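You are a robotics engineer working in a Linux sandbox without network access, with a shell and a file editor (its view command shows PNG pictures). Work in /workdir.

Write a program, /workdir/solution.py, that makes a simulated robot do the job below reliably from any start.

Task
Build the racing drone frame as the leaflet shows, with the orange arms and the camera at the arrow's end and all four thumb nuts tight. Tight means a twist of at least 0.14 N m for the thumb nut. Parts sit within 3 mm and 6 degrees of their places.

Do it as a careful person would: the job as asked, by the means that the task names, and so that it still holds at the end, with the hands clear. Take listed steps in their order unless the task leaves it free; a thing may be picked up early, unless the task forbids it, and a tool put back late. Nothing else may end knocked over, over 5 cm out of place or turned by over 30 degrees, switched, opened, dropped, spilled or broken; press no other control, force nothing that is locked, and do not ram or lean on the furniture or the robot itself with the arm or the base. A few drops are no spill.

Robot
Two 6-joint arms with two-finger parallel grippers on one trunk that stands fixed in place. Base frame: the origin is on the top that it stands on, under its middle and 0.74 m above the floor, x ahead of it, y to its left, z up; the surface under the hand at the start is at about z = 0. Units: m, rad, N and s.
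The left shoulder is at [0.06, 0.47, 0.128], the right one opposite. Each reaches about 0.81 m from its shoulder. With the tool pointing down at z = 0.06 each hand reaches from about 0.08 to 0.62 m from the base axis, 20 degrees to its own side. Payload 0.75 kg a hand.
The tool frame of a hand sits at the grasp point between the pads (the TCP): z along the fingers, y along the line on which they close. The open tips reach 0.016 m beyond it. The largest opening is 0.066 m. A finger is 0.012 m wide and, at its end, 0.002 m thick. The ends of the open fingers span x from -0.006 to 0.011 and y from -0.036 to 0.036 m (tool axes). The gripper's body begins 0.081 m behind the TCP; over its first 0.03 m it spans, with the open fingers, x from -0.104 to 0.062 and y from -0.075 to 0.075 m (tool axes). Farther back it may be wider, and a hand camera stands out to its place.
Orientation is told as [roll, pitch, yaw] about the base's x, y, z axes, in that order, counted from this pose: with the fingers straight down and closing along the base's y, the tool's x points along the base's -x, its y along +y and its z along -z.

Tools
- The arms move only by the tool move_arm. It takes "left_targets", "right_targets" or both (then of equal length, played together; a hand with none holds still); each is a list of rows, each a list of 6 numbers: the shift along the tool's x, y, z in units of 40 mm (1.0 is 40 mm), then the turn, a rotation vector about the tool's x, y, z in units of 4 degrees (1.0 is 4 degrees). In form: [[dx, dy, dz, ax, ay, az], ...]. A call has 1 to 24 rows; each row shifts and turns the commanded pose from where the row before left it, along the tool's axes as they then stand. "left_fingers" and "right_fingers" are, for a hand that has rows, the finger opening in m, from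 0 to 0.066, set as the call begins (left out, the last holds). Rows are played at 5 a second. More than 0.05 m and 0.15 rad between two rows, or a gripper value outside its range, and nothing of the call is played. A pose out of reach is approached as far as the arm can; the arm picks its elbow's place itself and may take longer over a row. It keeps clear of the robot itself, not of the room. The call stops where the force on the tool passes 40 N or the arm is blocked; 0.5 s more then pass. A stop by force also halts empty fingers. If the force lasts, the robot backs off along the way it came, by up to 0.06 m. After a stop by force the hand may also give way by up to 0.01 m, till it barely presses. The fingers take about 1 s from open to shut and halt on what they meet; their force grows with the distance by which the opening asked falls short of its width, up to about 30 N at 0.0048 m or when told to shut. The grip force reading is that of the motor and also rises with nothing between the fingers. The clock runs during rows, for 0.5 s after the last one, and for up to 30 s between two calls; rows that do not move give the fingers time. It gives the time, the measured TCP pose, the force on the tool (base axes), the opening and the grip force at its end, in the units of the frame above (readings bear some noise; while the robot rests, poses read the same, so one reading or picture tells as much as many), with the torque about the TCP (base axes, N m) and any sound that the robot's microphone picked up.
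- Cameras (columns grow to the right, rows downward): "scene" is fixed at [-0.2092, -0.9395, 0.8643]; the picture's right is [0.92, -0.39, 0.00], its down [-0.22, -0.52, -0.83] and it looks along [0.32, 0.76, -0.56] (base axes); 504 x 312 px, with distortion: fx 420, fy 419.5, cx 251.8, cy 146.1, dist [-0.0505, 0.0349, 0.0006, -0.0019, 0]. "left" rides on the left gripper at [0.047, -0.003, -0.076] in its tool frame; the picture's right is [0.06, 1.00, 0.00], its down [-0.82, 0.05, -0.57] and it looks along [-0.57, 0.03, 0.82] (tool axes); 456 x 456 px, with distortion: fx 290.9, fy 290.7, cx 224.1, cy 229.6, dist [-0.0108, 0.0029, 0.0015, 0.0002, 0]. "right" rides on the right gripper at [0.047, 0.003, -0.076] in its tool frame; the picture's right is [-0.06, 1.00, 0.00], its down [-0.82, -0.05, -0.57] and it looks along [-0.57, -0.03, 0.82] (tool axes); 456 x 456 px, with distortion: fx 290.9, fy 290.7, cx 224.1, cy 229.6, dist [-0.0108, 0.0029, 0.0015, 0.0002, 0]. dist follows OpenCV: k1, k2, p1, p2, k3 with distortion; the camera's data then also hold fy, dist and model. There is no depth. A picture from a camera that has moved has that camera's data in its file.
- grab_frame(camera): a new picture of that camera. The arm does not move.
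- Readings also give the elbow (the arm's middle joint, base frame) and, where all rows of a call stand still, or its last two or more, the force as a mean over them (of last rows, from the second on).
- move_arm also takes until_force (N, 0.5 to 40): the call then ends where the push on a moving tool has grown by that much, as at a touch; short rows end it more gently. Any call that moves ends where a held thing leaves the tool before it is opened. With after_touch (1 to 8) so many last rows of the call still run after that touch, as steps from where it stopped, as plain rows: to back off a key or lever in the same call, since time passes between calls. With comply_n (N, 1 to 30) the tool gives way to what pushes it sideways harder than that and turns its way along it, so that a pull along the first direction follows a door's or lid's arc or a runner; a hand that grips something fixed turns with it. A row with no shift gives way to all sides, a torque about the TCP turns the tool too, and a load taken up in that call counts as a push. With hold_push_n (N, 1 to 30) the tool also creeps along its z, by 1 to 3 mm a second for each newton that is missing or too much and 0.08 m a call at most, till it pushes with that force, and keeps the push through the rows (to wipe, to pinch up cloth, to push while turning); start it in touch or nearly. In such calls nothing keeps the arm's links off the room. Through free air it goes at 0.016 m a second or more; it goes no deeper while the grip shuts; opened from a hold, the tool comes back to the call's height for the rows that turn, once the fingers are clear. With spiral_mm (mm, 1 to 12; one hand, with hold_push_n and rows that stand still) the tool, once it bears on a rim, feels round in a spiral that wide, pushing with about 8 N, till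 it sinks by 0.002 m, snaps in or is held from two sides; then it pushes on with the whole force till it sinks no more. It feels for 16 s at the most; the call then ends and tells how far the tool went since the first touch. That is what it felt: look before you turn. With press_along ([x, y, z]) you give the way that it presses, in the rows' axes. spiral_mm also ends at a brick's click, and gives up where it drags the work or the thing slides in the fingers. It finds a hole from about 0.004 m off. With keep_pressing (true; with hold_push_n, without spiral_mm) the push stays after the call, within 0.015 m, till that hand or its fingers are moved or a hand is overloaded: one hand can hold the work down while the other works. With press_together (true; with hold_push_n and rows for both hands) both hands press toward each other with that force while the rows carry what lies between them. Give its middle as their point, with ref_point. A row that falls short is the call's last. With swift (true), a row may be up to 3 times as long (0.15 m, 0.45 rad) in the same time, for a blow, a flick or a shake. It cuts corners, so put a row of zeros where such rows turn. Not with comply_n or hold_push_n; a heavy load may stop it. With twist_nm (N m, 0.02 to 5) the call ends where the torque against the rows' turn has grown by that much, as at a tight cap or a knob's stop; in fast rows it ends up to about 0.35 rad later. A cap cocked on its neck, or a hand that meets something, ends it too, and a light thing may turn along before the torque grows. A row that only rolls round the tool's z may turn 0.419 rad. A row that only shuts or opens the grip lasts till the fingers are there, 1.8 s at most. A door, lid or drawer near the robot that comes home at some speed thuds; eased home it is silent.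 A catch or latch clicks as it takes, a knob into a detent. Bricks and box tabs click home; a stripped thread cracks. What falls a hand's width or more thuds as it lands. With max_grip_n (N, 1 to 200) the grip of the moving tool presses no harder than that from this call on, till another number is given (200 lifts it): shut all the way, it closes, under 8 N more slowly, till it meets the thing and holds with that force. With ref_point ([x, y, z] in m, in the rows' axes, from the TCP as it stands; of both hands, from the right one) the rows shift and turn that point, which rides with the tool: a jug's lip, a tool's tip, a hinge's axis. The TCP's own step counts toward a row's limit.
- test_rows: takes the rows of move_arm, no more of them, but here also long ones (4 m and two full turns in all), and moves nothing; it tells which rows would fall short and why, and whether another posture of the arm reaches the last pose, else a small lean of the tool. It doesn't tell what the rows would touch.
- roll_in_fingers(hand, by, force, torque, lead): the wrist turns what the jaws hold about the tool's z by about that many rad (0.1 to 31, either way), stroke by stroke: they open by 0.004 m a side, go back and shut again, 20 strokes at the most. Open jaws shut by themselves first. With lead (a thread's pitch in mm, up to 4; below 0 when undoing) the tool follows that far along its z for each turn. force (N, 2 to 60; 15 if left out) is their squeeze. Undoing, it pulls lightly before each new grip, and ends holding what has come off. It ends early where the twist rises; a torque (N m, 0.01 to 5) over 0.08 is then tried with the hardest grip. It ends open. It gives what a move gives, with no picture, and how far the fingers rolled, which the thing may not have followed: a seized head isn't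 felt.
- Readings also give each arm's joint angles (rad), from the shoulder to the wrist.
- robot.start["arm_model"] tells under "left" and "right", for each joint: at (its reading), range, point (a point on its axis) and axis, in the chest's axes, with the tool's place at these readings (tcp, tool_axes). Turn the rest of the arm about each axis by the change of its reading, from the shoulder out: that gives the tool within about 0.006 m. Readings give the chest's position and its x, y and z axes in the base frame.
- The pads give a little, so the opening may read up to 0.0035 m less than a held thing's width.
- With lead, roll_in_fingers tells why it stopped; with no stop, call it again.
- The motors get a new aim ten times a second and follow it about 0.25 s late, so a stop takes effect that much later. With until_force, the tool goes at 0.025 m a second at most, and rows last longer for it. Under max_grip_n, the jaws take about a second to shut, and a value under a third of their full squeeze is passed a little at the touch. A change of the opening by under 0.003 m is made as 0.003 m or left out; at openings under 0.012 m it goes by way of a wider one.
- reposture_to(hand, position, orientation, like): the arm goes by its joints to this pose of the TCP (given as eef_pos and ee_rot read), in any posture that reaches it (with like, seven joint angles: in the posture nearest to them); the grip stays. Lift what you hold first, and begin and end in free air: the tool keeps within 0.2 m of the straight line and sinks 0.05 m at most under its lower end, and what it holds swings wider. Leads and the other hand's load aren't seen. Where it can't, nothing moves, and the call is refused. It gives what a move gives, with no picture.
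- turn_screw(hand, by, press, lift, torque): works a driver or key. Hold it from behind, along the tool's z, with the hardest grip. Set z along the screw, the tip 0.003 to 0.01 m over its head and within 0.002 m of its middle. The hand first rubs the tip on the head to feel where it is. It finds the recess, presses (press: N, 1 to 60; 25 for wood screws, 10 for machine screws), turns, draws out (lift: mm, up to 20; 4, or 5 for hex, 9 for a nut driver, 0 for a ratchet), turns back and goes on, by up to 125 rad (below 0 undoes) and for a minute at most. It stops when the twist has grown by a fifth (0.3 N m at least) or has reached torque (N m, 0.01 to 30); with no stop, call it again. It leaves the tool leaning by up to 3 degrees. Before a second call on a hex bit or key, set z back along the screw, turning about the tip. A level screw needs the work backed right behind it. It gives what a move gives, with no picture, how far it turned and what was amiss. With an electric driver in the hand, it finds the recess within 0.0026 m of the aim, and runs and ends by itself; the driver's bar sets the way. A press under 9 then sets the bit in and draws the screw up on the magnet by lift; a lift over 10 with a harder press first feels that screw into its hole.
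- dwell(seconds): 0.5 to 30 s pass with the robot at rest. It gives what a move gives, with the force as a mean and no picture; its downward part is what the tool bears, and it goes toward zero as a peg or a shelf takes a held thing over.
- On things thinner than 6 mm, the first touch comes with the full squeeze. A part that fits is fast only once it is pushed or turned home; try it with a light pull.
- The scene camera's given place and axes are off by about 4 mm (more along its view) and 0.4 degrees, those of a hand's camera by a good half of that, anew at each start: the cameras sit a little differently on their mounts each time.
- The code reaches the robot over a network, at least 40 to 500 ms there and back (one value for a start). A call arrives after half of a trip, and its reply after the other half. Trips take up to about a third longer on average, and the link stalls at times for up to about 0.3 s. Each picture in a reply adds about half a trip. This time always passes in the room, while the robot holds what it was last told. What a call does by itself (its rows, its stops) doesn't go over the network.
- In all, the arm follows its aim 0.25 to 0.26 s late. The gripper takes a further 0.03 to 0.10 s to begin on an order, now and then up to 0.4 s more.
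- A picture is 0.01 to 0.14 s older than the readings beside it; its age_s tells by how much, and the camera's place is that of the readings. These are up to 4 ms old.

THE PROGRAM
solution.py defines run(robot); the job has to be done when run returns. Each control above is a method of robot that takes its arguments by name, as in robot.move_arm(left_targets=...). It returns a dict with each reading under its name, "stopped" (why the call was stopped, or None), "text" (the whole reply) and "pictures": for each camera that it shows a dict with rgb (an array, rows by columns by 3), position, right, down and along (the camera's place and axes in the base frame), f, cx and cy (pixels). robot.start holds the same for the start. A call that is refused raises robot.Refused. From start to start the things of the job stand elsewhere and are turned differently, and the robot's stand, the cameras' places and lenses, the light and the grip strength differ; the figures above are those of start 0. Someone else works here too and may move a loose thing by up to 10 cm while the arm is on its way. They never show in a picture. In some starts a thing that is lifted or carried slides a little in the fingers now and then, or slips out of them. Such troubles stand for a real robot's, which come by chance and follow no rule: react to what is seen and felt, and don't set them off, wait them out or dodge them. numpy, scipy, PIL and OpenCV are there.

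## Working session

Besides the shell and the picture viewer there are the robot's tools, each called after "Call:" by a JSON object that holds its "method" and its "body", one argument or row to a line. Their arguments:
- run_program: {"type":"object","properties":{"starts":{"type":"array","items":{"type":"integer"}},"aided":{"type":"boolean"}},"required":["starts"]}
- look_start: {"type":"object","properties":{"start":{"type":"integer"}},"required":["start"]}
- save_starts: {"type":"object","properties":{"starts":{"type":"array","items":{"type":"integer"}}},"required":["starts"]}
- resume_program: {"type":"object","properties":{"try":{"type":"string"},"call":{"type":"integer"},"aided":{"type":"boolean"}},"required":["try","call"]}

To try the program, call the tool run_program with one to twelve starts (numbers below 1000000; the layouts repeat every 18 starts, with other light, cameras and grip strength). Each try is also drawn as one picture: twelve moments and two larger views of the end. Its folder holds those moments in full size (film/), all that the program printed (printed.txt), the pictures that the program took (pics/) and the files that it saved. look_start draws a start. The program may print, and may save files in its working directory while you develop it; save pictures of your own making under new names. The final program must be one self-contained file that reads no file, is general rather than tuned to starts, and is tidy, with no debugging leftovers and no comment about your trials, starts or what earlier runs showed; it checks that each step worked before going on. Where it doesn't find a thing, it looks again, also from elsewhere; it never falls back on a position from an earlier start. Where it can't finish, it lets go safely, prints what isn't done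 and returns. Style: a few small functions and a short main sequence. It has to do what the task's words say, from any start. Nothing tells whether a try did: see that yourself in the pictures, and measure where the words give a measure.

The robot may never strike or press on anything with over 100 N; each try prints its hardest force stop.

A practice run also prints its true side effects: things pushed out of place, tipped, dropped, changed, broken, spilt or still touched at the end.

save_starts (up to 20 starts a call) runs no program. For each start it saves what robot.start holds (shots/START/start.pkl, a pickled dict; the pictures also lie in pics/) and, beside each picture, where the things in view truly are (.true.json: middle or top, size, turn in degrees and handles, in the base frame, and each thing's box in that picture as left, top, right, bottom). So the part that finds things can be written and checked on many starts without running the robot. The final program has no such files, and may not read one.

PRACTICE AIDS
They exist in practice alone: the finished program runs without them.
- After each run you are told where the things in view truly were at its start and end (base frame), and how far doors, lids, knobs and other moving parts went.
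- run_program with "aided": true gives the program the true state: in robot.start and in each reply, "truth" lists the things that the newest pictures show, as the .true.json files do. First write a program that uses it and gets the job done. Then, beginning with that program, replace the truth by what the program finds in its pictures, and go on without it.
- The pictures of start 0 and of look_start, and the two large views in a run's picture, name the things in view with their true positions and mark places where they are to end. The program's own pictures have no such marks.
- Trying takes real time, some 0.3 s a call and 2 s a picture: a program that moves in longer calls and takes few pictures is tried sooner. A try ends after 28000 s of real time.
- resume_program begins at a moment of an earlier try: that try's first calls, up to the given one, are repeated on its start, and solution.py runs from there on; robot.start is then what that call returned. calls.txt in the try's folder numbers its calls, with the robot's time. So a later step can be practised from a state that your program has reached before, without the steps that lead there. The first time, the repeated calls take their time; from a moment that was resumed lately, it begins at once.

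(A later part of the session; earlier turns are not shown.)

```bash
cd /workdir; cat src/g_bench.py src/j_nuts.py src/k_main.py
```

```text
# ---------------------------------------------------------------------------------- the bench

MEASURING_ERROR = np.diag(np.square([0.15] * 3 + [0.002] * 3))
SIGHTING_ERROR = np.diag(np.square([2.5, 2.5, 3, 0.015, 0.015, 0.12]))
LYING_FLAT, PROPPED_UP = np.array([60, 60, 0.2, 0.002, 0.002, 0.5]), np.array([60, 60, 4, 0.08, 0.08, 0.5])
GOOD_MATCH, GOOD_SIGHTING, SURPRISING = 0.45, 0.6, 40
JOLT = 3.5  # by how many times its play a part may slide or be pushed between two looks


class Bench:
    """The hands, the parts, and what the cameras have shown of them and of the table."""

    def __init__(self, robot):
        self.belief = Belief()
        self.hands = [Hand(robot, self.belief, side) for side in ('left', 'right')]
        self.parts = [Part(self.belief, kind, SHAPES[kind]) for kind in ['bottom plate'] + [kind for kind, _ in STEPS]]
        self.frame = self.parts[0]
        self.home = self.site = None  # where the frame is meant to be built, and where it is growing
        self.fitted = []  # the mounted arms and nuts; the other parts have no play and become one with the frame
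        self.tight = []  # the corners whose nuts are tight
        self.shots, self.foreign = [], np.zeros(MAP_SIZE, np.float32)
        self.mat = self.bare = np.zeros(MAP_SIZE, bool)
        for hand in self.hands:
            own = Part(self.belief, 'fingers', Shape(fingers(hand.opening)))
            own.holder = hand
            self.measure(hand, View(robot.start['pictures'][hand.side], []), own)

    def known(self):
        return [part for part in self.parts if part.quality and (self.frame.quality or part.holder is not self.frame)]

    def loose(self, kind=None):
        """The known parts that are still to be mounted."""
        return [part for part in self.known() if part not in (self.frame, *self.fitted) and kind in (None, part.kind)]

    def lost(self):
        return [part for part in self.parts if not part.quality]

    def held(self, hand):
        return [part for part in self.parts if part.holder is hand]

    def nudge(self, share):
        """Allows for a touch of the frame."""
        for part in self.frame, *self.fitted:
            self.belief.loosen(part, share * part.play)

    def offset(self, part, seat):
        """The twist from a seat on the frame to a part."""
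        return twist(inv(self.frame.pose() @ seat) @ part.pose())

    def heights(self, *ignored):
        """A height map of all that stands on the table."""
        standing = [(part.shape, part.pose()) for part in self.known()
                    if part not in ignored and part.holder not in self.hands]
        return np.maximum(self.foreign, relief(standing + ROBOT_PARTS))

    def around(self, hand, part, T):
        """The other known parts near a pose, as (shape, pose in the hand's camera)."""
        return [(other.shape, inv(hand.camera()) @ other.pose()) for other in self.known()
                if other is not part and distance(other.pose(), T) < 200]

    def in_sight(self, hand, view, reach):
        """The known parts within reach of a hand's camera, those with the longest visible outline first."""
        def length(part):
            others = self.around(hand, part, part.pose())
            return outline(view, part.shape, part.seen_from(hand)[0], others, hand.camera()[2, :3]).weights.sum()
        parts = [part for part in self.known() if norm((part.pose() - hand.camera())[:3, 3]) < reach]
        return sorted(parts, key=length, reverse=True)

    def absorb(self, hand, part, found):
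        """Corrects the belief by a fit. One that surprises it shows that the part has moved."""
        Z, rows = part.seen_from(hand)
        soften = inv(np.eye(6) + found.information @ MEASURING_ERROR)
        information = soften @ found.information
        pull = soften @ found.pull + information @ twist(inv(Z) @ found.pose)
        for mover in part.movers():
            scatter = information + information @ self.belief.spread(rows) @ information + 1e-6 * np.eye(6)
            if pull @ inv(scatter) @ pull > SURPRISING and part.quality:
                self.belief.loosen(mover, JOLT * mover.play)
        self.belief.update(rows, information, pull)

    def measure(self, hand, view, part, insist=False):
        """Fits a part where it is believed, or with `insist` also around there. Gives the match, or None if hidden."""
        Z, rows = part.seen_from(hand)
        spread, others, up = self.belief.spread(rows), self.around(hand, part, part.pose()), hand.camera()[2, :3]
        found = fit(view, part.shape, Z, spread, others, up)
        if found and insist and found.match < 0.8:
            moved = JOLT * np.hstack([rows[:, mover.at] * mover.play for mover in part.movers()])
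            second = fit(view, part.shape, Z, spread + moved @ moved.T, others, up)
            found = second if second and second.match > found.match + 0.08 else found
        if found and found.match > GOOD_MATCH:
            self.absorb(hand, part, found)
        return found and found.match

    def watch(self, hand, *parts):
        """Takes a picture and measures these parts and those near by. One that has gone is a setback."""
        view, best = hand.view(), {}
        for part in dict.fromkeys([*self.in_sight(hand, view, 260), *parts]):
            match = self.measure(hand, view, part, insist=part in parts and best.get(part, 0) < 0.7)
            if match is not None:
                shown = [part] if part.kind in ROUND else part.movers()  # a nut says nothing of the frame's turn
                best.update({each: max(match, best.get(each, 0)) for each in shown})
        for part in parts:
            if part.quality and best.get(part, 1) < GOOD_MATCH:
                (self.frame if part in self.fitted else part).quality = 0
                raise Setback(f'the {part.kind} is not where it should be')

    def overview(self, hand):
        """Takes a picture from afar and checks the known parts in it. One that fails twice counts as lost."""
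        view = hand.view()
        for part in self.in_sight(hand, view, 600):
            match = self.measure(hand, view, part)
            if match is not None and match < 0.3 and part not in self.fitted:
                part.quality = part.quality / 2 if part.quality > GOOD_SIGHTING else 0
        return view, colour_masks(view)

    def covered(self, hand, view, rim, colour=None):
        """The pixels that the known parts cover, or only their pieces of one colour."""
        return view.silhouette([(s, part.seen_from(hand)[0]) for part in self.known()
                                for s in part.shape.solids if colour in (None, s.colour)], rim)

    def scan(self, hand):
        """Looks for parts that stand upright on the table. A find takes the place of those that were seen worse."""
        view, masks = self.overview(hand)
        camera, finds = hand.camera(), []
        for kind, shape in SHAPES.items():
            for score, T in sightings(view, masks, camera, TABLE, shape, HANDLING[kind].rests[0], 1 if kind in ROUND else 48):
                found = fit(view, shape, inv(camera) @ T, SIGHTING_ERROR, [], camera[2, :3])
                finds += [(score * found.match * (0.7 if abs(T[1, 3]) > 490 else 1), kind, T, found)] if found else []
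        for quality, kind, T, found in sorted(finds, key=lambda find: -find[0]):
            alike, area = [part for part in self.parts if part.kind == kind], footprint(SHAPES[kind], camera @ found.pose)
            rivals = [part for part in self.known() if distance(part.pose(), T) < 200
                      and (area & footprint(part.shape, part.pose())).sum() > min(area.sum() / 5, 12)]
            part = min([rival for rival in rivals if rival in alike] or alike, key=lambda part: part.quality)
            if quality > max(GOOD_SIGHTING, *(rival.quality for rival in [part, *rivals])):
                for rival in rivals:
                    rival.quality = 0
                self.admit(hand, part, quality, T, found, LYING_FLAT)
        self.chart(hand, view, masks)

    def seek(self, hand):
        """Looks for the lost parts among the colours that nothing else explains. They may lie any way, on anything."""
        view, masks = self.overview(hand)
        heights = relief([(part.shape, part.pose()) for part in self.known()])
        seats = [(self.frame.pose() @ seat)[:3, 3] for _, seat in STEPS]
        ground = np.r_[np.dstack([TABLE[..., :2], heights]).reshape(-1, 3), seats]
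        for part in self.lost():
            unexplained = {name: mask * (1 - self.covered(hand, view, 7, name)) for name, mask in masks.items()}
            unexplained.update(dark=masks['dark'], steel=masks['steel'], ground=masks['ground'] | self.covered(hand, view, 7))
            find = max(self.candidates(hand, view, unexplained, ground, heights, part), key=lambda find: find[0], default=[0])
            if find[0] > GOOD_SIGHTING + 0.05:
                self.admit(hand, part, *find)
        self.chart(hand, view, masks)

    def candidates(self, hand, view, masks, ground, heights, part):
        """Fits of a lost part in each way that it can lie, as (quality, pose, fit, how it may stray from that pose)."""
        camera = hand.camera()
        for rest in HANDLING[part.kind].rests:
            count = 1 if part.kind in ROUND and rest[2, 2] ** 2 > 0.5 else 48
            for score, T in sightings(view, masks, camera, ground, part.shape, rest, count):
                sigmas = PROPPED_UP if heights[footprint(part.shape, T)].any() else LYING_FLAT
                error = np.diag(np.square(sigmas * (0, 0, 1, 1, 1, 0)))
                turn = adjoint(pose(0, 0, 0, *-twist(T)[3:]))
                found = fit(view, part.shape, inv(camera) @ T, turn @ (SIGHTING_ERROR + error) @ turn.T,
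                            self.around(hand, part, T), camera[2, :3])
                if found:
                    yield score * found.match * (0.7 if abs(T[1, 3]) > 490 else 1), T, found, sigmas

    def admit(self, hand, part, quality, T, found, sigmas):
        part.quality = 0
        part.place(None, T, sigmas)
        self.absorb(hand, part, found)
        part.quality = quality

    def chart(self, hand, view, masks):
        """Adds a picture to the table's map, and draws that anew with what is known by now of the arms' errors."""
        layers = np.dstack([masks['ground'] | self.covered(hand, view, 17), masks['white']])
        self.shots.append((hand, hand.joints + hand.drift, view, layers))
        seen = np.zeros((*MAP_SIZE, 2), np.uint8)
        for hand, joints, view, layers in self.shots:
            camera = forward(hand.shoulder, joints + hand.offset)[0] @ hand.mount
            seen |= sample(layers, view.pixels(apply(inv(camera), TABLE)), cv2.INTER_NEAREST)
        self.mat, white = patches(seen[..., 0] == 0, 2, 2) == 0, seen[..., 1] > 0
        self.bare = patches(~self.mat & ~(white & (TABLE[..., 0] < WHITE_STRIP)), 2, 2) == 0
        self.foreign = foreign_heights(self.mat, white)


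# ---------------------------------------------------------------------------------- thumb nuts

NUT_GRASP = HANDLING['thumb nut'].grasps[0]
NUT_SEAT, NUT_RISE, PITCH = 43, 4.4, 0.8  # a nut on the bolt's tip is NUT_RISE over its seat
STROKE, FREE_RUN = 5.3, 36.6  # most of the wrist's range, and how far a nut turns to just short of its seat
TIGHT, SLIPPING = 0.18, 0.25  # N m: what is asked plus the reading's noise, and about where the pads slip
ARM_PLAY = 0.07  # how far a loose arm can swing on its pins
SWEEP = 135  # the radius that a turning gripper needs
Hold = namedtuple('Hold', 'corner hand other motor tool')


def around_nut(hand, nut, roll):
    """The upright tool pose on a nut, with the wrist at this roll angle."""
    tool = pose(*nut.pose()[:3, 3]) @ NUT_GRASP.tool
    return tool @ pose(rz=roll - hand.joints_for(tool)[5])


def grip_nut(bench, hand, nut, roll):
    """Opens, winds the wrist back to this roll angle, centres on the nut and grips it."""
    hand.grip(nut.width + CLEARANCE)
    hand.roll(roll - hand.joints[5])
    bench.nudge(0.5)
    bench.watch(hand, nut)
    if (hand.pose() - around_nut(hand, nut, roll))[2, 3] > 10:
        hand.go(pose(z=6) @ around_nut(hand, nut, roll))
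    hand.settle(around_nut(hand, nut, roll), 0.8)
    hand.grip(0)
    if not grips(hand, nut):
        raise Setback('the fingers missed the thumb nut')


def turn_nut(bench, hand, nut, angle, **options):
    before = hand.joints[5]
    hand.roll(angle, **options)
    nut.turned += hand.joints[5] - before
    nut.local[2, 3] = max(nut.local[2, 3] - PITCH * (hand.joints[5] - before) / (2 * pi), NUT_SEAT)
    bench.belief.loosen(nut, HELD * (0.1, 0.1, 0.3, 0.1, 0.1, 0))


def long_stroke(bench, hand, nut, angle):
    """Spins the nut by that angle, or until it resists. A light push down keeps the frame from spinning along."""
    grip_nut(bench, hand, nut, -angle / 2)
    hand.go(pose(z=-2) @ hand.pose(), learn=0)
    turn_nut(bench, hand, nut, angle, twist_nm=0.1)


def firm_stroke(bench, hand, nut, roll, idle):
    """Turns the nut in small steps around that roll angle. Gives the highest torque that two steps agree on."""
    grip_nut(bench, hand, nut, roll - 0.45)
    torques, peak = [], 0
    while len(torques) < 7 and peak < SLIPPING and grips(hand, nut):
        turn_nut(bench, hand, nut, 0.13)
        torques.append(hand.torque - idle)
        peak = max(peak, sum(torques[-2:]) / 2)
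    return peak


def idle_torque(hand):
    """What the wrist's own friction reads as."""
    torques = []
    for _ in range(10):
        hand.roll(0.13)
        torques.append(hand.torque)
    return np.mean(torques)


def draw_back(hand, opening):
    hand.grip(opening)
    hand.go(aloft(hand, hand.pose() @ pose(z=-50), 0))


def run_down(bench, nut):
    """Spins a nut most of the way down its bolt."""
    hand, nut.width = min(bench.hands, key=lambda hand: distance(hand.pose(), nut.pose())), NUT_GRASP.width
    make_way(bench, hand)
    travel(bench, hand, pose(z=35) @ around_nut(hand, nut, -STROKE / 2), nut.width + CLEARANCE)
    for _ in range(10):
        if nut.turned < FREE_RUN - 0.5:
            long_stroke(bench, hand, nut, min(STROKE, FREE_RUN - nut.turned))
    draw_back(hand, nut.width + CLEARANCE)
    bench.nudge(0.5)
    bench.watch(hand, bench.frame, nut)


def slide_home(bench):
    """Turning the nuts walks the frame over the table. This slides it back by the top plate's knob."""
    frame = bench.frame
    walked = twist(inv(bench.home) @ frame.pose())
    if norm(walked[:2]) < 12 and abs(walked[5]) < 0.14:
        return
    knob = [grasp(22, 0, 0, 46, k * pi / 2) for k in range(4)]
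    plan = best_plan(bench, frame, knob, [(0, frame.pose())])[1]
    if plan:
        take_hold(bench, plan)
        plan.hand.go(bench.home @ inv(frame.pose()) @ plan.hand.pose())
        let_go(bench, plan.hand, frame, None, bench.home, 2 * ON_TABLE)


def screw_down(bench, hand, nut, motor):
    """Tightens the nut until two strokes have reached the torque. The pads bear the push from the held motor."""
    x, y = (nut.pose() - motor)[:2, 3]
    across = (hand.joints_for(pose(*nut.pose()[:3, 3], rz=np.arctan2(y, x)) @ DOWN)[5] + pi / 2) % pi - pi / 2
    travel(bench, hand, pose(z=35) @ around_nut(hand, nut, across - 1.3), nut.width + CLEARANCE)
    idle, peaks = idle_torque(hand), []
    while sum(peak > TIGHT for peak in peaks) < 2:
        if len(peaks) > 20:
            raise Setback('the thumb nut does not get tight')
        if len(peaks) > 4 and peaks[-1] < 0.06:
            long_stroke(bench, hand, nut, STROKE)
        peaks.append(firm_stroke(bench, hand, nut, across, idle))


def swing_of(bench, corner):
    """How far an arm is turned from the middle of its play."""
    return bench.offset(bench.fitted[corner], STEPS[corner][1])[5]


def grip_motor(bench, hand, corner, swing, tool):
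    """Closes a hand on an arm's motor where it would be at that swing of the arm."""
    tool, frame = STEPS[corner][1] @ pose(y=9 * swing, rz=swing) @ tool, bench.frame
    make_way(bench, hand)
    travel(bench, hand, frame.pose() @ tool @ pose(z=-65), 50)
    for gap in 38, 8:
        bench.watch(hand, bench.fitted[corner])
        hand.go(frame.pose() @ tool @ pose(z=-gap))
    hand.settle(frame.pose() @ tool, 0.8)
    hand.grip(0)


def straighten(bench, corner):
    """Swings a loose arm into the middle of its play."""
    arm = bench.fitted[corner]
    room = Room(bench.heights(arm), 50)
    hand, tool = cheapest((extra + room.cost(hand, arm.pose() @ tool, 20) + rank, (hand, tool))
                          for rank, hand in enumerate(by_distance(bench, arm.pose() @ pose(MOTOR)))
                          for extra, tool in UPRIGHT_ON_MOTOR)[1]
    for _ in range(3):
        if abs(swing_of(bench, corner)) > 0.02:
            grip_motor(bench, hand, corner, -0.005, tool)
            draw_back(hand, 50)
            bench.nudge(1)
            bench.watch(hand, bench.frame, arm)


def holds(bench, corner, motor):
    """The ways in which one hand can turn a nut while the other leans away from it on a motor, with their cost."""
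    nut, arm = bench.fitted[4 + corner], bench.fitted[motor]
    x, y = -(pose(-MOTOR) @ inv(arm.pose()) @ nut.pose())[:2, 3]
    room = Room(bench.heights(arm, nut), 50)
    for hand, other in bench.hands, bench.hands[::-1]:
        turning = 10 * max(0.4 - hand.slack(around_nut(hand, nut, 0)), 0) + distance(nut.pose(), pose(*hand.shoulder)) / 100
        for extra, tool in motor_grips(np.arctan2(y, x) + (0, 0.4, -0.4), (0.5, 0.65, 0.8, 0.35)):
            points = room.outline(other, arm.pose() @ tool)
            gap = norm(points[points[:, 2] > 120, :2] - nut.pose()[:2, 3], axis=1).min()
            cost = extra + turning + room.cost(other, arm.pose() @ tool, 20) + max(SWEEP + 15 - gap, 0) / 5
            yield cost, Hold(corner, hand, other, motor, tool)


def tighten(bench, hold, swing):
    """Tightens a nut while the other hand keeps the frame from turning."""
    nut = bench.fitted[4 + hold.corner]
    grip_motor(bench, hold.other, hold.motor, swing, hold.tool)
    screw_down(bench, hold.hand, nut, bench.fitted[hold.motor].pose() @ pose(MOTOR))
    draw_back(hold.hand, nut.width + CLEARANCE)
    draw_back(hold.other, 50)
    bench.nudge(1)
    bench.belief.loosen(nut, HELD * (0, 0, 2, 0, 0, 0))
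    bench.watch(hold.hand, bench.frame, nut)
    if nut.local[2, 3] > NUT_SEAT + 3:
        raise Trouble('a thumb nut jams above its seat')
    bench.tight.append(hold.corner)


def tighten_first(bench):
    """The first nut clamps all arms but the opposite one. So they are set straight, and that one is held at its stop."""
    hold = cheapest(option for corner in range(4) for option in holds(bench, corner, corner ^ 2))[1]
    for corner in {0, 1, 2, 3} - {hold.motor}:
        straighten(bench, corner)
    tighten(bench, hold, ARM_PLAY)


def tighten_next(bench):
    """Tightens a further nut, holding the frame by an arm that is clamped."""
    loose = [bench.tight[0] ^ 2] if len(bench.tight) == 1 else []
    for corner in loose:
        straighten(bench, corner)
    hold = cheapest(option for corner in range(4) for motor in range(4)
                    if corner not in bench.tight and motor not in (corner, *loose)
                    for option in holds(bench, corner, motor))[1]
    tighten(bench, hold, swing_of(bench, hold.motor))


# ---------------------------------------------------------------------------------- the steps

LOOKOUTS = (360, 480, -0.5), (380, 270, -1.05), (360, 180, 0), (180, 60, 2.1), (200, 240, 1.05)


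def lookout(x, y, yaw, z=250):
    return pose(x, y, z, rz=yaw) @ DOWN @ pose(ry=0.26)


def all_lookouts(bench, turn=0.0):
    """Poses from which each hand looks over its half of the table."""
    return [(hand, lookout(x, side * y, side * (yaw + turn))) for hand, side in zip(bench.hands, (1, -1))
            for x, y, yaw in LOOKOUTS]


def survey(bench):
    for hand, tool in all_lookouts(bench):
        make_way(bench, hand)
        hand.go(tool)
        bench.scan(hand)


def find_lost(bench):
    """Looks for each lost part, first around its last place and then all over the table."""
    while bench.lost():
        part = bench.lost()[0]
        x, y = part.pose()[:2, 3]
        close = [(by_distance(bench, part.pose())[0], lookout(np.clip(x, 170, 380), y, yaw, 190)) for yaw in (0, 1.6, -1.6)]
        wide = sorted(all_lookouts(bench, -0.7) + all_lookouts(bench, 0.7), key=lambda item: distance(item[1], part.pose()))
        for hand, tool in close + wide:
            if not part.quality and Room(bench.heights(), OPEN).cost(hand, aloft(hand, tool, 0)) < 3:
                make_way(bench, hand)
                travel(bench, hand, tool, OPEN)
                bench.seek(hand)
        if not part.quality:
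            raise Trouble(f'the {part.kind} is not to be found')


def free_hands(bench):
    """Sets down what a hand still holds, and draws the hands back."""
    for hand in bench.hands:
        for part in bench.held(hand):
            if hand.opening > part.width / 2:
                room = room_for(bench, part, part.width)
                places = parking_places(bench, part) + [(100, part.pose())]
                put(bench, hand, part, cheapest(places, lambda place: room.cost(hand, place @ inv(part.local), 30))[1])
            else:
                part.holder, part.local, part.quality = None, part.pose(), 0
        if hand.pose()[2, 3] < 100:
            draw_back(hand, hand.opening + CLEARANCE)


def attempt(bench, step, *arguments):
    """Runs a step. After a setback it frees the hands, finds the parts again and starts the step over."""
    for setbacks in range(8):
        try:
            if setbacks:
                free_hands(bench)
            find_lost(bench)
            return step(bench, *arguments)
        except Setback as setback:
            print(f'Trying again: {setback}.')
    raise Trouble('too many setbacks')


def park(bench, parts):
    """Carries one of these parts to a handy place, or else a neighbour that may be in the fingers' way."""
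    neighbours = [other for other in bench.loose() if other not in parts
                  and any(distance(other.pose(), part.pose()) < NEARBY for part in parts)]
    for part in parts + neighbours:
        handling, places = HANDLING[part.kind], parking_places(bench, part, parts * (part in neighbours))
        plan = best_plan(bench, part, handling.grasps + handling.other_grasps, places)[1]
        if plan:
            return carry(bench, plan)
    parts[0].quality = 0
    raise Setback(f'the {parts[0].kind} seems to lie where no hand can take it')


def clear_site(bench, margin):
    """Carries away what lies where the frame is to grow."""
    taken = footprint(FINISHED, bench.site, margin)
    for _ in range(20):
        in_the_way = [part for part in bench.loose() if (taken & footprint(part.shape, part.pose())).any()]
        if not in_the_way:
            return
        park(bench, in_the_way)
    raise Trouble('there is no room for the frame')


def place_plate(bench):
    """Clears a site that both hands reach well, and moves the bottom plate there."""
    bench.home = bench.site = choose_site(bench)
    clear_site(bench, 15)
    if not np.allclose(bench.site, bench.frame.pose(), atol=0.1):
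        plan = best_plan(bench, bench.frame, HANDLING['bottom plate'].grasps, [(0, bench.site)])[1]
        if not plan:
            raise Trouble('the bottom plate lies where no hand can take it')
        carry(bench, plan)


def seated(bench, kind, seat):
    """The loose part of that kind which is seen on the seat, if any. A nut counts once it rests on the bolt."""
    limits = np.array([2.5, 2.5, 4.5 + NUT_RISE * (kind == 'thumb nut'), 0.1, 0.1, 0.2 if kind in ROUND else 0.08])
    for part in bench.loose(kind):
        if any((abs(bench.offset(part, seat @ alias)) < limits).all() for alias in HANDLING[kind].aliases):
            return part
    return None


def plan_mount(bench, kind, seat):
    """Chooses the handiest part of a kind. If none can go straight to the seat, one is shifted first."""
    for _ in range(5):
        goals = seat_choices(kind, bench.frame.pose() @ seat)
        plan = cheapest(best_plan(bench, part, HANDLING[kind].grasps, goals) for part in bench.loose(kind))[1]
        if plan:
            return plan
        park(bench, bench.loose(kind))
    raise Setback(f'no hand can bring the {kind} to its seat')


def fit_part(bench, kind, seat):
    """Puts a part of this kind on its seat. A nut is also run down its bolt."""
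    if not seated(bench, kind, seat):
        bench.site = bench.frame.pose()
        clear_site(bench, 6)
        plan = plan_mount(bench, kind, seat)
        choice = inv(bench.frame.pose()) @ plan.goal
        pick(bench, plan)
        mount(bench, plan._replace(goal=bench.frame.pose() @ choice))
    part = seated(bench, kind, seat)
    if not part:
        raise Setback(f'the {kind} is not down on its seat')
    if not kind.endswith(('arm', 'nut')):
        bench.parts.remove(part)
        bench.frame.shape = Shape(bench.frame.shape.solids + placed(part.shape.solids, seat))
        return
    rise = (NUT_RISE - PITCH * part.turned / (2 * pi)) * (kind == 'thumb nut')
    part.place(bench.frame, seat @ pose(z=rise), (0.25, 0.25, 0.2, 0.004, 0.004, 0.02))
    part.play = ON_BOLT
    if kind == 'thumb nut':
        run_down(bench, part)
    bench.fitted.append(part)


def run(robot):
    bench = Bench(robot)
    to_do = [('place the bottom plate', place_plate)]
    for kind, seat in STEPS:
        to_do += [(f'fit the {kind}', fit_part, kind, seat)] + [('slide the frame back', slide_home)] * (kind == 'thumb nut')
    to_do += [('tighten the first nut', tighten_first)] + [('tighten the next nut', tighten_next)] * 3
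    try:
        survey(bench)
        while to_do:
            attempt(bench, *to_do[0][1:])
            to_do.pop(0)
        rest(bench, *bench.hands)
        print('The frame is built and its four thumb nuts are tight.')
    except (Trouble, Setback, robot.Refused) as trouble:
        print(f'Giving up: {trouble}. Not done: {", ".join(step[0] for step in to_do)}.')
        with suppress(Trouble, Setback, robot.Refused):
            free_hands(bench)
            rest(bench, *bench.hands)
```

```bash
cd /workdir; cat src/a_shapes.py | sed -n 1,221p; cat src/b_vision.py src/f_spot.py
```

```text
"""Builds the racing drone frame with two arms and their hand cameras.

Each part has a small solid model. The models are fitted to the edges in the pictures, and one
Kalman filter keeps the parts' poses together with the errors of the arms and camera mounts.
Lengths are in mm, angles in rad, poses are 4x4 matrices, twists are (shift, rotation vector).
"""
from collections import namedtuple
from contextlib import suppress

import cv2
import numpy as np
from numpy import pi
from numpy.linalg import inv, norm
from scipy.spatial.transform import Rotation


class Setback(Exception):
    """A step went wrong and has to start over."""


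class Trouble(Exception):
    """The job can't be finished."""


# ---------------------------------------------------------------------------------- poses

def pose(x=0, y=0, z=0, rx=0, ry=0, rz=0):
    T = np.eye(4)
    T[:3, :3] = cv2.Rodrigues(np.array([rx, ry, rz], float))[0]
    T[:3, 3] = x, y, z
    return T


def twist(T):
    return np.r_[T[:3, 3], Rotation.from_matrix(T[:3, :3]).as_rotvec()]


def adjoint(T):
    R = T[:3, :3]
    return np.block([[R, np.cross(T[:3, 3], R, axis=0)], [0 * R, R]])


def apply(T, points):
    return points @ T[:3, :3].T + T[:3, 3]


def nudged(T, step):
    """The pose shifted, and turned about its own origin, along its parent's axes."""
    moved = pose(0, 0, 0, *step[3:]) @ T
    moved[:3, 3] = T[:3, 3] + step[:3]
    return moved


def unit(vectors):
    return vectors / (norm(vectors, axis=-1, keepdims=True) + 1e-9)


def distance(a, b):
    """How far apart two poses are, seen from above."""
    return norm((a - b)[:2, 3])


DOWN = pose(ry=pi)


# ---------------------------------------------------------------------------------- shapes

COLOURS = {  # rough looks of faces that point up and sideways
    'ground': ((95, 140, 195), (95, 140, 195)), 'dark': ((52, 52, 58), (35, 35, 42)),
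    'orange': ((215, 115, 50), (125, 60, 30)), 'white': ((205, 210, 220), (125, 130, 145)),
    'green': ((50, 130, 80), (30, 60, 45)), 'red': ((200, 50, 55), (120, 30, 38)),
    'purple': ((130, 60, 190), (40, 28, 95)), 'brass': ((200, 160, 60), (85, 78, 45)),
    'steel': ((190, 190, 195), (160, 160, 168)), 'mirror': ((60, 68, 85), (55, 65, 85))}
COLOURS['wire'] = COLOURS['dark']

Solid = namedtuple('Solid', 'colour low high holes')


def solid(colour, outline, z0, z1, top=None, holes=()):
    """A convex frustum between two anticlockwise outlines, with upright holes (x, y, radius)."""
    level = np.ones(len(outline))
    return Solid(colour, np.c_[outline, z0 * level], np.c_[outline if top is None else top, z1 * level],
                 np.reshape(holes, (-1, 3)))


def disc(radius, x=0, y=0, sides=24):
    angles = (np.arange(sides) + 0.5) * 2 * pi / sides
    return (x, y) + radius * (1 + (pi / sides) ** 2 / 3) * np.c_[np.cos(angles), np.sin(angles)]


def box(x0, x1, y0, y1, radius=0):
    corners = np.array([(x1, y1), (x0, y1), (x0, y0), (x1, y0)], float)
    if not radius:
        return corners
    arcs = disc(radius, sides=16)
    return np.repeat(corners, 4, axis=0) - np.sign(arcs) * np.abs(arcs).max() + arcs


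def strip(*stations):
    """An outline that is symmetric about x, from (x, half width) pairs."""
    return np.array([(x, -w) for x, w in stations] + [(x, w) for x, w in stations[::-1]], float)


def placed(solids, T):
    """The solids shifted and turned about z."""
    return [Solid(s.colour, apply(T, s.low), apply(T, s.high),
                  np.c_[apply(T, s.holes * (1, 1, 0))[:, :2], s.holes[:, 2]]) for s in solids]


def wall_normals(s):
    along = np.roll(s.low + s.high, -1, axis=0) - s.low - s.high
    return unit(np.cross(along, s.high - s.low))


def edge_samples(s):
    """Rows of point, direction, the normals of both faces, spacing and whether it is a top rim."""
    walls, up = wall_normals(s), np.array([0, 0, 1.])
    edges = []
    for i, wall in enumerate(walls):
        j = (i + 1) % len(walls)
        edges += [(s.high[i], s.high[j], wall, up, 1), (s.low[i], s.low[j], wall, -up, 0),
                  (s.low[j], s.high[j], wall, walls[j], 0)]
    for x, y, radius in s.holes:
        ring = solid('', disc(radius, x, y, 16), s.low[0, 2], s.high[0, 2])
        for i, wall in enumerate(np.roll(wall_normals(ring), 1, axis=0)):
            edges += [(ring.high[i - 1], ring.high[i], -wall, up, 1), (ring.low[i - 1], ring.low[i], -wall, -up, 0)]
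    rows = []
    for a, b, face, other_face, rim in edges:
        count = int(norm(b - a) / max(2, norm(b - a) / 60)) + 1
        shared = np.r_[unit(b - a), face, other_face, norm(b - a) / count, rim]
        rows.append(np.c_[np.linspace(a, b, 2 * count + 1)[1::2], np.tile(shared, (count, 1))])
    return np.vstack(rows)


class Shape:
    """A rigid set of solids."""

    def __init__(self, solids):
        self.solids = solids
        self.corners = np.vstack([np.r_[s.low, s.high] for s in solids])
        self.edges = np.vstack([edge_samples(s) for s in solids])
        self.planes, self.balls = [], []
        for s in solids:
            normals = np.r_[wall_normals(s), [(0, 0, -1), (0, 0, 1)]]
            self.planes.append((normals, (normals * np.r_[s.low, s.low[:1], s.high[:1]]).sum(1)))
            corners = np.r_[s.low, s.high]
            self.balls.append(np.r_[corners.mean(0), norm(corners - corners.mean(0), axis=1).max()])
        self.balls = np.array(self.balls)

    def cast(self, eye, rays):
        """For unit rays from the eye: the distance, solid and face normal of the first hit."""
        depth, index, normal = np.full(len(rays), np.inf), np.full(len(rays), -1), np.zeros((len(rays), 3))
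        to_ball = self.balls[:, :3] - eye
        near = (to_ball ** 2).sum(1) - (rays @ to_ball.T) ** 2 < self.balls[:, 3] ** 2
        for k in np.flatnonzero(near.any(0)):
            i = np.flatnonzero(near[:, k])
            normals, offsets = self.planes[k]
            slope = rays[i] @ normals.T + 1e-12
            crossing = (offsets - normals @ eye) / slope
            entries = np.where(slope < 0, crossing, -np.inf)
            enter, leave = entries.max(1), np.where(slope > 0, crossing, np.inf).min(1)
            face = normals[entries.argmax(1)]
            hit = (0 < enter) & (enter < leave) & (enter < depth[i])
            for x, y, radius in self.solids[k].holes:
                first, last = (norm((eye + t[:, None] * rays[i])[:, :2] - (x, y), axis=1) < radius
                               for t in (enter, leave))
                hit &= ~(first & last)
                face[first] = 0
            depth[i[hit]], index[i[hit]], normal[i[hit]] = enter[hit], k, face[hit]
        return depth, index, normal


CORNERS = np.array([(1, 1), (1, -1), (-1, -1), (-1, 1)])
BOLTS = 32 * CORNERS
BOLT_TIP, MOTOR = 50, 79.2  # how high the bolts stand, and how far out on an arm its motor is
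SQUARE = box(-42.05, 42.05, -42.05, 42.05, 7.5)
PLATE = solid('dark', SQUARE, 1, 3, holes=np.c_[BOLTS, [2.8] * 4])


def bottom_plate():
    """The arrow points along x."""
    solids = [solid('dark', SQUARE, 1.1, 4), solid('dark', box(30, 74.1, -13.1, 13.1, 5), 1.1, 4),
              solid('orange', strip((54, 3.1), (62, 3.1)), 4, 4.2), solid('orange', strip((62, 8.3), (72.2, 0.1)), 4, 4.2)]
    for bolt in BOLTS:
        shank = disc(2.45, *bolt, 12)
        solids += [solid('mirror', shank, 4, 40.3), solid('steel', shank, 40.3, 45.5),
                   solid('steel', shank, 45.5, 48.8, disc(1.2, *bolt, 12))]
    return solids


def motor_arm(colour):
    """The origin is under the bolt hole, x runs to the motor."""
    motor = disc(13.5, MOTOR)
    return [solid(colour, strip((-26.1, 6.3), (-24.4, 8), (12.4, 8), (21.7, 6.6)), 1, 9, holes=[(0, 0, 2.75), (-18.1, 0, 2.4)]),
            solid(colour, strip((21.7, 6.6), (57.8, 6.6)), 1, 9),
            solid(colour, strip((57.8, 6.6), (68.3, 15), (88, 15), (95.9, 6.2)), 1, 9),
            solid('white', strip((15.4, 3.7), (21.9, 3.7)), 9, 11.4), solid('wire', strip((21.9, 3), (66, 3)), 9, 9.6),
            solid('wire', strip((40.8, 6.9), (44.1, 6.9)), 1, 10), solid('dark', motor, 9, 25.5),
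            solid('steel', motor, 25.5, 26.5), solid('steel', disc(2.3, MOTOR, 0, 8), 26.5, 41)]


def camera_deck():
    """The camera looks along x."""
    boards = box(-15.05, 15.05, -15.05, 15.05)
    return [PLATE, solid('dark', boards, 3, 18.7), solid('green', boards, 18.7, 20.2),
            solid('red', box(34.2, 52.1, -9.3, 9.3, 2), 4.5, 21.4), solid('dark', box(52.1, 60.3, -5.1, 5.1), 9.7, 17.6)]


def fingers(opening):
    """The two fingers in the tool frame."""
    root, tip = box(-30.6, 23, 7.9, 36) + (0, opening / 2), box(-2.2, 7.5, -0.1, 2) + (0, opening / 2)
    return [solid('dark', root[::side] * (1, side), -62, 15.9, tip[::side] * (1, side)) for side in (1, -1)]


SHAPES = {
    'bottom plate': Shape(bottom_plate()), 'orange arm': Shape(motor_arm('orange')),
    'white arm': Shape(motor_arm('white')), 'camera deck': Shape(camera_deck()),
    'top plate': Shape([PLATE, solid('white', disc(11), 3, 15.5)]),
    'spacer': Shape([solid('purple', disc(6.2), 0.6, 23.8)]),
    'thumb nut': Shape([solid('dark', disc(7.4), 0, 3, holes=[(0, 0, 2.3)]),
                        solid('brass', disc(9.7), 3, 13, holes=[(0, 0, 2.3)])])}


# ---------------------------------------------------------------------------------- pictures

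class View:
    """An undistorted picture, and the pixels in it that the fingers leave free."""

    def __init__(self, picture, fingers):
        self.focal = np.array([picture['f'], picture['fy']])
        self.centre = np.array([picture['cx'], picture['cy']])
        K = np.r_[np.c_[np.diag(self.focal), self.centre], [(0, 0, 1)]]
        size = picture['rgb'].shape[1::-1]
        maps = cv2.initUndistortRectifyMap(K, np.array(picture['dist'], float), None, K, size, cv2.CV_32F)
        rgb = cv2.remap(picture['rgb'].astype(np.float32), *maps, cv2.INTER_CUBIC, borderMode=cv2.BORDER_REPLICATE)
        self.rgb = cv2.GaussianBlur(rgb, (0, 0), 0.7)
        self.free = np.pad(np.ones(np.subtract(size[::-1], 8), np.uint8), 4)
        self.free *= 1 - self.silhouette(fingers, 7)

    def silhouette(self, solids, rim):
        """The pixels that (solid, pose in the camera) pairs cover, with a rim around them."""
        mask = np.zeros_like(self.free)
        for s, Z in solids:
            corners = apply(Z, np.r_[s.low, s.high])
            if corners[:, 2].min() > 1:
                hull = cv2.convexHull(self.pixels(corners).round().astype(np.int32))
                cv2.fillConvexPoly(mask, hull, 1)
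                cv2.polylines(mask, [hull], True, 1, rim)
        return mask

    def pixels(self, points):
        return points[..., :2] / np.maximum(points[..., 2:], 1) * self.focal + self.centre

    def rays(self, pixels):
        return unit(np.c_[(pixels - self.centre) / self.focal, np.ones(len(pixels))])

    def shows(self, pixels):
        return sample(self.free, pixels[None], cv2.INTER_NEAREST)[0] > 0

    def jacobian(self, Z, points, direction):
        """How far the points of a part at pose Z move along an image direction, per twist of the part."""
        seen = apply(Z, points)
        across = direction * self.focal / seen[:, 2:]
        pull = np.c_[across, -(across * seen[:, :2]).sum(1) / seen[:, 2]] @ Z[:3, :3]
        return np.c_[pull, np.cross(points, pull)]


def sample(image, pixels, mode=cv2.INTER_LINEAR):
    return cv2.remap(image, pixels.astype(np.float32), None, mode)


def render(scene, rays, up):
    """Distance and expected colour along camera rays; the scene lists (shape, pose in the camera)."""
    depth, colour = np.full(len(rays), np.inf), np.tile(np.array(COLOURS['ground'][0], float), (len(rays), 1))
    for shape, Z in scene:
        found, index, normal = shape.cast(inv(Z)[:3, 3], rays @ Z[:3, :3])
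        hit = found < depth
        top, side = np.array([COLOURS[s.colour] for s in shape.solids], float)[index[hit]].transpose(1, 0, 2)
        shade = side + (top - side) * np.clip(normal[hit] @ (up @ Z[:3, :3]), 0, 1)[:, None]
        colour[hit] = shade * np.where(normal[hit].any(1), 1, 0.4)[:, None]
        depth[hit] = found[hit]
    return depth, colour


Outline = namedtuple('Outline', 'points normals contrast outward weights')


def outline(view, shape, Z, others, up):
    """The edge points of a part that should show, with their image normals and colour steps."""
    edges = shape.edges
    to_eye = inv(Z)[:3, 3] - edges[:, :3]
    front, other_front = ((to_eye * edges[:, k:k + 3]).sum(1) > 0 for k in (6, 9))
    edges = edges[(front != other_front) | (front & (edges[:, 13] > 0))]
    edges = edges[view.shows(view.pixels(apply(Z, edges[:, :3])))]
    seen = apply(Z, edges[:, :3])
    pixels = view.pixels(seen)
    along = view.pixels(apply(Z, edges[:, :3] + edges[:, 3:6] * edges[:, 12:13])) - pixels
    normals = unit(along)[:, ::-1] * (1, -1)
    depth, colour = render([(shape, Z)] + others, view.rays(np.r_[pixels + normals, pixels - normals]), up)
    contrast = np.subtract(*np.split(colour, 2))
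    unhidden = (abs(depth.reshape(2, -1) - norm(seen, axis=1)) < 4 + 10 * abs(edges[:, 5])).any(0)
    shown = unhidden & (norm(contrast, axis=1) > 55)
    weights = np.minimum(norm(along, axis=1) / 5, 1)
    outward = np.tanh(np.subtract(*np.split(np.minimum(depth, 9000), 2)) / 3)
    return Outline(*(column[shown] for column in (edges[:, :3], normals, contrast, outward, weights)))


def telling(edges):
    """Whether an outline has enough edges across every direction to pin a part down."""
    return np.linalg.eigvalsh(edges.normals.T * edges.weights @ edges.normals)[0] > 2.5


def strength(steps, contrast):
    """The size of colour steps. Glare changes colours, so only steps opposite to the expected count nothing."""
    return 0.4 * np.sqrt(np.einsum('...c,...c', steps, steps)) + 0.6 * np.einsum('...c,...c', steps, unit(contrast))


def edge_score(view, edges, pixels, reach):
    """For several sets of pixels: how much of the outline has its colour step there."""
    step = sample(view.rgb, pixels + reach * edges.normals) - sample(view.rgb, pixels - reach * edges.normals)
    match = strength(step, edges.contrast.astype(np.float32)) / norm(edges.contrast, axis=1)
    return (np.clip(match, -0.2, 0.7) * sample(view.free, pixels, cv2.INTER_NEAREST)) @ edges.weights / edges.weights.sum()


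def search(view, edges, Z, spread):
    """The pose near Z, within the covariance `spread`, at which the outline fits best."""
    edges = Outline(*(column[::len(edges.points) // 120 + 1] for column in edges))
    pixels = view.pixels(apply(Z, edges.points))
    motion = np.stack([view.jacobian(Z, edges.points, axis) for axis in np.eye(2)], axis=1)
    root = np.linalg.cholesky(spread + 1e-10 * np.eye(6))
    blur = np.sqrt(((motion @ root) ** 2).sum(2).mean())
    random, best, scale = np.random.default_rng(0), np.zeros((1, 6)), 1.3
    while blur * scale > 1.5:
        guesses = best[random.integers(len(best), size=1500)] + scale * random.normal(size=(1500, 6))
        scores = edge_score(view, edges, pixels + np.tensordot(guesses @ root.T, motion, (1, 2)),
                            np.clip(blur * scale / 3, 1.5, 5))
        best = guesses[np.argsort(0.002 * (guesses ** 2).sum(1) - scores)[:12]]
        scale *= 0.4
    return Z @ pose(*root @ best[0])


def edge_offsets(view, edges, Z, reach):
    """How far along its normal each edge lies from the model's, and how clearly it shows (0 to 1)."""
    steps = np.arange(-reach - 1, reach + 1.01, 0.25)
    lines = view.pixels(apply(Z, edges.points))[:, None] + steps[:, None] * edges.normals[:, None]
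    profile = sample(view.rgb, lines, cv2.INTER_CUBIC)
    rise = strength(profile[:, 6:] - profile[:, :-6], edges.contrast[:, None])
    before, middle, after, steps = rise[:, :-2], rise[:, 1:-1], rise[:, 2:], steps[4:-4]
    peaks = np.where((middle >= before) & (middle > after), middle * np.exp(-(steps / reach) ** 2), 0)
    best = np.arange(len(peaks)), peaks.argmax(1)
    bend = np.minimum((before - 2 * middle + after)[best], -1e-6)
    clear = np.clip(peaks[best] / (3 + 0.05 * norm(edges.contrast, axis=1)) - 0.4, 0, 1)
    return steps[best[1]] + np.clip(0.125 * (before - after)[best] / bend, -0.2, 0.2), clear


Fit = namedtuple('Fit', 'pose information pull match')


def fit(view, shape, Z, spread, others, up):
    """Fits a part near the pose Z. Gives None where too little of it is in sight."""
    edges = outline(view, shape, Z, others, up)
    if not telling(edges):
        return None
    start, Z = Z, search(view, edges, Z, spread)
    prior = np.diag(np.r_[np.zeros(6), 16, 6])  # two more unknowns: how far bright areas and the part itself swell
    prior[:6, :6] = inv(4 * spread + np.diag([0.1] * 3 + [1e-5] * 3))
    for stage, reach in enumerate((4, 3, 2.5, 2, 2)):
        if stage in (0, 2):
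            edges = outline(view, shape, Z, others, up)
            if not telling(edges):
                return None
        offsets, clear = edge_offsets(view, edges, Z, reach)
        J = np.c_[view.jacobian(Z, edges.points, edges.normals), np.sign(edges.contrast.sum(1)), edges.outward]
        step = np.zeros(8)
        for scale in (reach / 2, reach / 3, reach / 4):
            weights = 4 * edges.weights * clear / (1 + ((offsets - J @ step) / scale) ** 2)
            A, b = J.T @ (J * weights[:, None]), J.T @ (weights * offsets)
            step = np.linalg.solve(A + prior, b - prior @ np.r_[twist(inv(start) @ Z), 0, 0])
        Z = Z @ pose(*step[:6])
    match = edges.weights @ (clear * (np.abs(offsets - J @ step) < 1.1)) / edges.weights.sum()
    swell, b = A[:6, 6:] @ inv((A + prior)[6:, 6:]), b - A[:, :6] @ step[:6]
    return Fit(Z, A[:6, :6] - swell @ A[6:, :6], b[:6] - swell @ b[6:], match)


# ---------------------------------------------------------------------------------- finding parts

def colour_masks(view):
    """Which pixels show which colour, judged against the blue mat."""
    def hsv(image):
        return cv2.split(cv2.cvtColor(np.clip(image, 0, None).astype(np.float32), cv2.COLOR_RGB2HSV))
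    hue, saturation, value = hsv(view.rgb)
    mat = (abs(hue - 212) < 18) & (saturation > 0.33) & (value > 90)
    if mat.mean() > 0.04:
        hue, saturation, value = hsv(view.rgb * COLOURS['ground'][0] / np.median(view.rgb[mat], axis=0))

    def tinted(low, high, least=0.3):
        return ((hue - low) % 360 < high - low) & (saturation > least) & (value > 45)
    masks = {'ground': tinted(195, 226) & (value > 105), 'white': (saturation < 0.3) & (value > 135),
             'dark': (value < 75) | ((value < 125) & (saturation < 0.36)), 'orange': tinted(5, 34),
             'brass': tinted(34, 100, 0.12), 'green': tinted(100, 185, 0.12), 'purple': tinted(232, 300), 'red': tinted(335, 372)}
    masks['steel'] = masks['white'] | masks['dark'] | masks['orange']
    glare = view.rgb[..., :2].min(2) > 225
    masks['brass'] |= glare & (cv2.dilate(patches(glare, 45, 45), np.ones((15, 15))) == 0)
    return {name: (mask * view.free).astype(np.uint8) for name, mask in masks.items()}


def probes(shape, rest):
    """Points along the rim of each colour of a resting part as seen from above, and on the table around it."""
    half = np.abs(shape.corners).max() + 15
    grid = np.mgrid[-half:half:150j, -half:half:150j, :1].reshape(3, -1).T
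    step, eye = half / 75, np.array([0, 0, 9000])
    rays = unit(grid - eye)
    depth, index, _ = shape.cast(apply(inv(rest), eye), rays @ rest[:3, :3])
    names = np.array([s.colour for s in shape.solids] + ['ground'])[index]
    points, groups = eye + np.minimum(depth, eye[2])[:, None] * rays, {}
    for name in np.unique(names):
        region = (names == name).astype(np.uint8)
        inside = step * cv2.distanceTransform(region.reshape(150, 150), cv2.DIST_L2, 3).ravel()
        if region.sum() * step ** 2 > min(100, half) and name != 'wire':
            rim = points[abs(inside - (8 if name == 'ground' else min(0.6 * inside.max(), 5))) < step]
            rim = rim[np.argsort(np.arctan2(*(rim - rim.mean(0))[:, :2].T))]
            groups[name] = rim[np.linspace(0, len(rim), 24, endpoint=False).astype(int)]
    return groups


def resemblance(view, masks, camera, groups, places):
    """For each place on the table: how well the picture shows the probes' colours there (0 to 1)."""
    centres, score = apply(inv(camera), places).astype(np.float32), 1
    for name, points in groups.items():
        pixels = view.pixels(centres[:, None] + (points @ camera[:3, :3]).astype(np.float32))
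        share = sample(masks[name], pixels, cv2.INTER_NEAREST).mean(1)
        if name == 'ground':
            white = sample(masks['white'], pixels, cv2.INTER_NEAREST).mean(1)
            share = np.sqrt(np.minimum(share + white * np.where(places[:, 0] < WHITE_STRIP, 1, share), 1))
        score = score * share * (share > 0.4)
    return score ** (1 / len(groups))


def sightings(view, masks, camera, ground, shape, rest, count):
    """Likely poses of a part that rests on one of the ground points, as (score, pose), tried at `count` turns."""
    groups, found = probes(shape, rest), []
    key = min(groups.keys() - {'ground', 'steel'}, key=lambda name: masks[name].sum())
    near = ground[norm(ground - camera[:3, 3], axis=-1) < 1.65 * camera[2, 3]]
    for turn in turns(count):
        turned = {name: apply(turn, points) for name, points in groups.items()}
        column, row = np.clip(view.pixels(apply(inv(camera), near + turned[key][0])), 0, len(view.free) - 1).astype(int).T
        places = near[masks[key][row, column] > 0][:30000]
        if len(places):
            scores = resemblance(view, masks, camera, turned, places)
            found += [(scores[i], pose(*places[i]) @ turn @ rest) for i in np.argsort(-scores)[:60] if scores[i] > 0.6]
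    distinct = []
    for score, T in sorted(found, key=lambda item: -item[0]):
        if all(distance(T, other) > 16 + np.ptp(shape.corners[:, 1]) / 3 for _, other in distinct):
            distinct.append((score, T))
    return distinct
```

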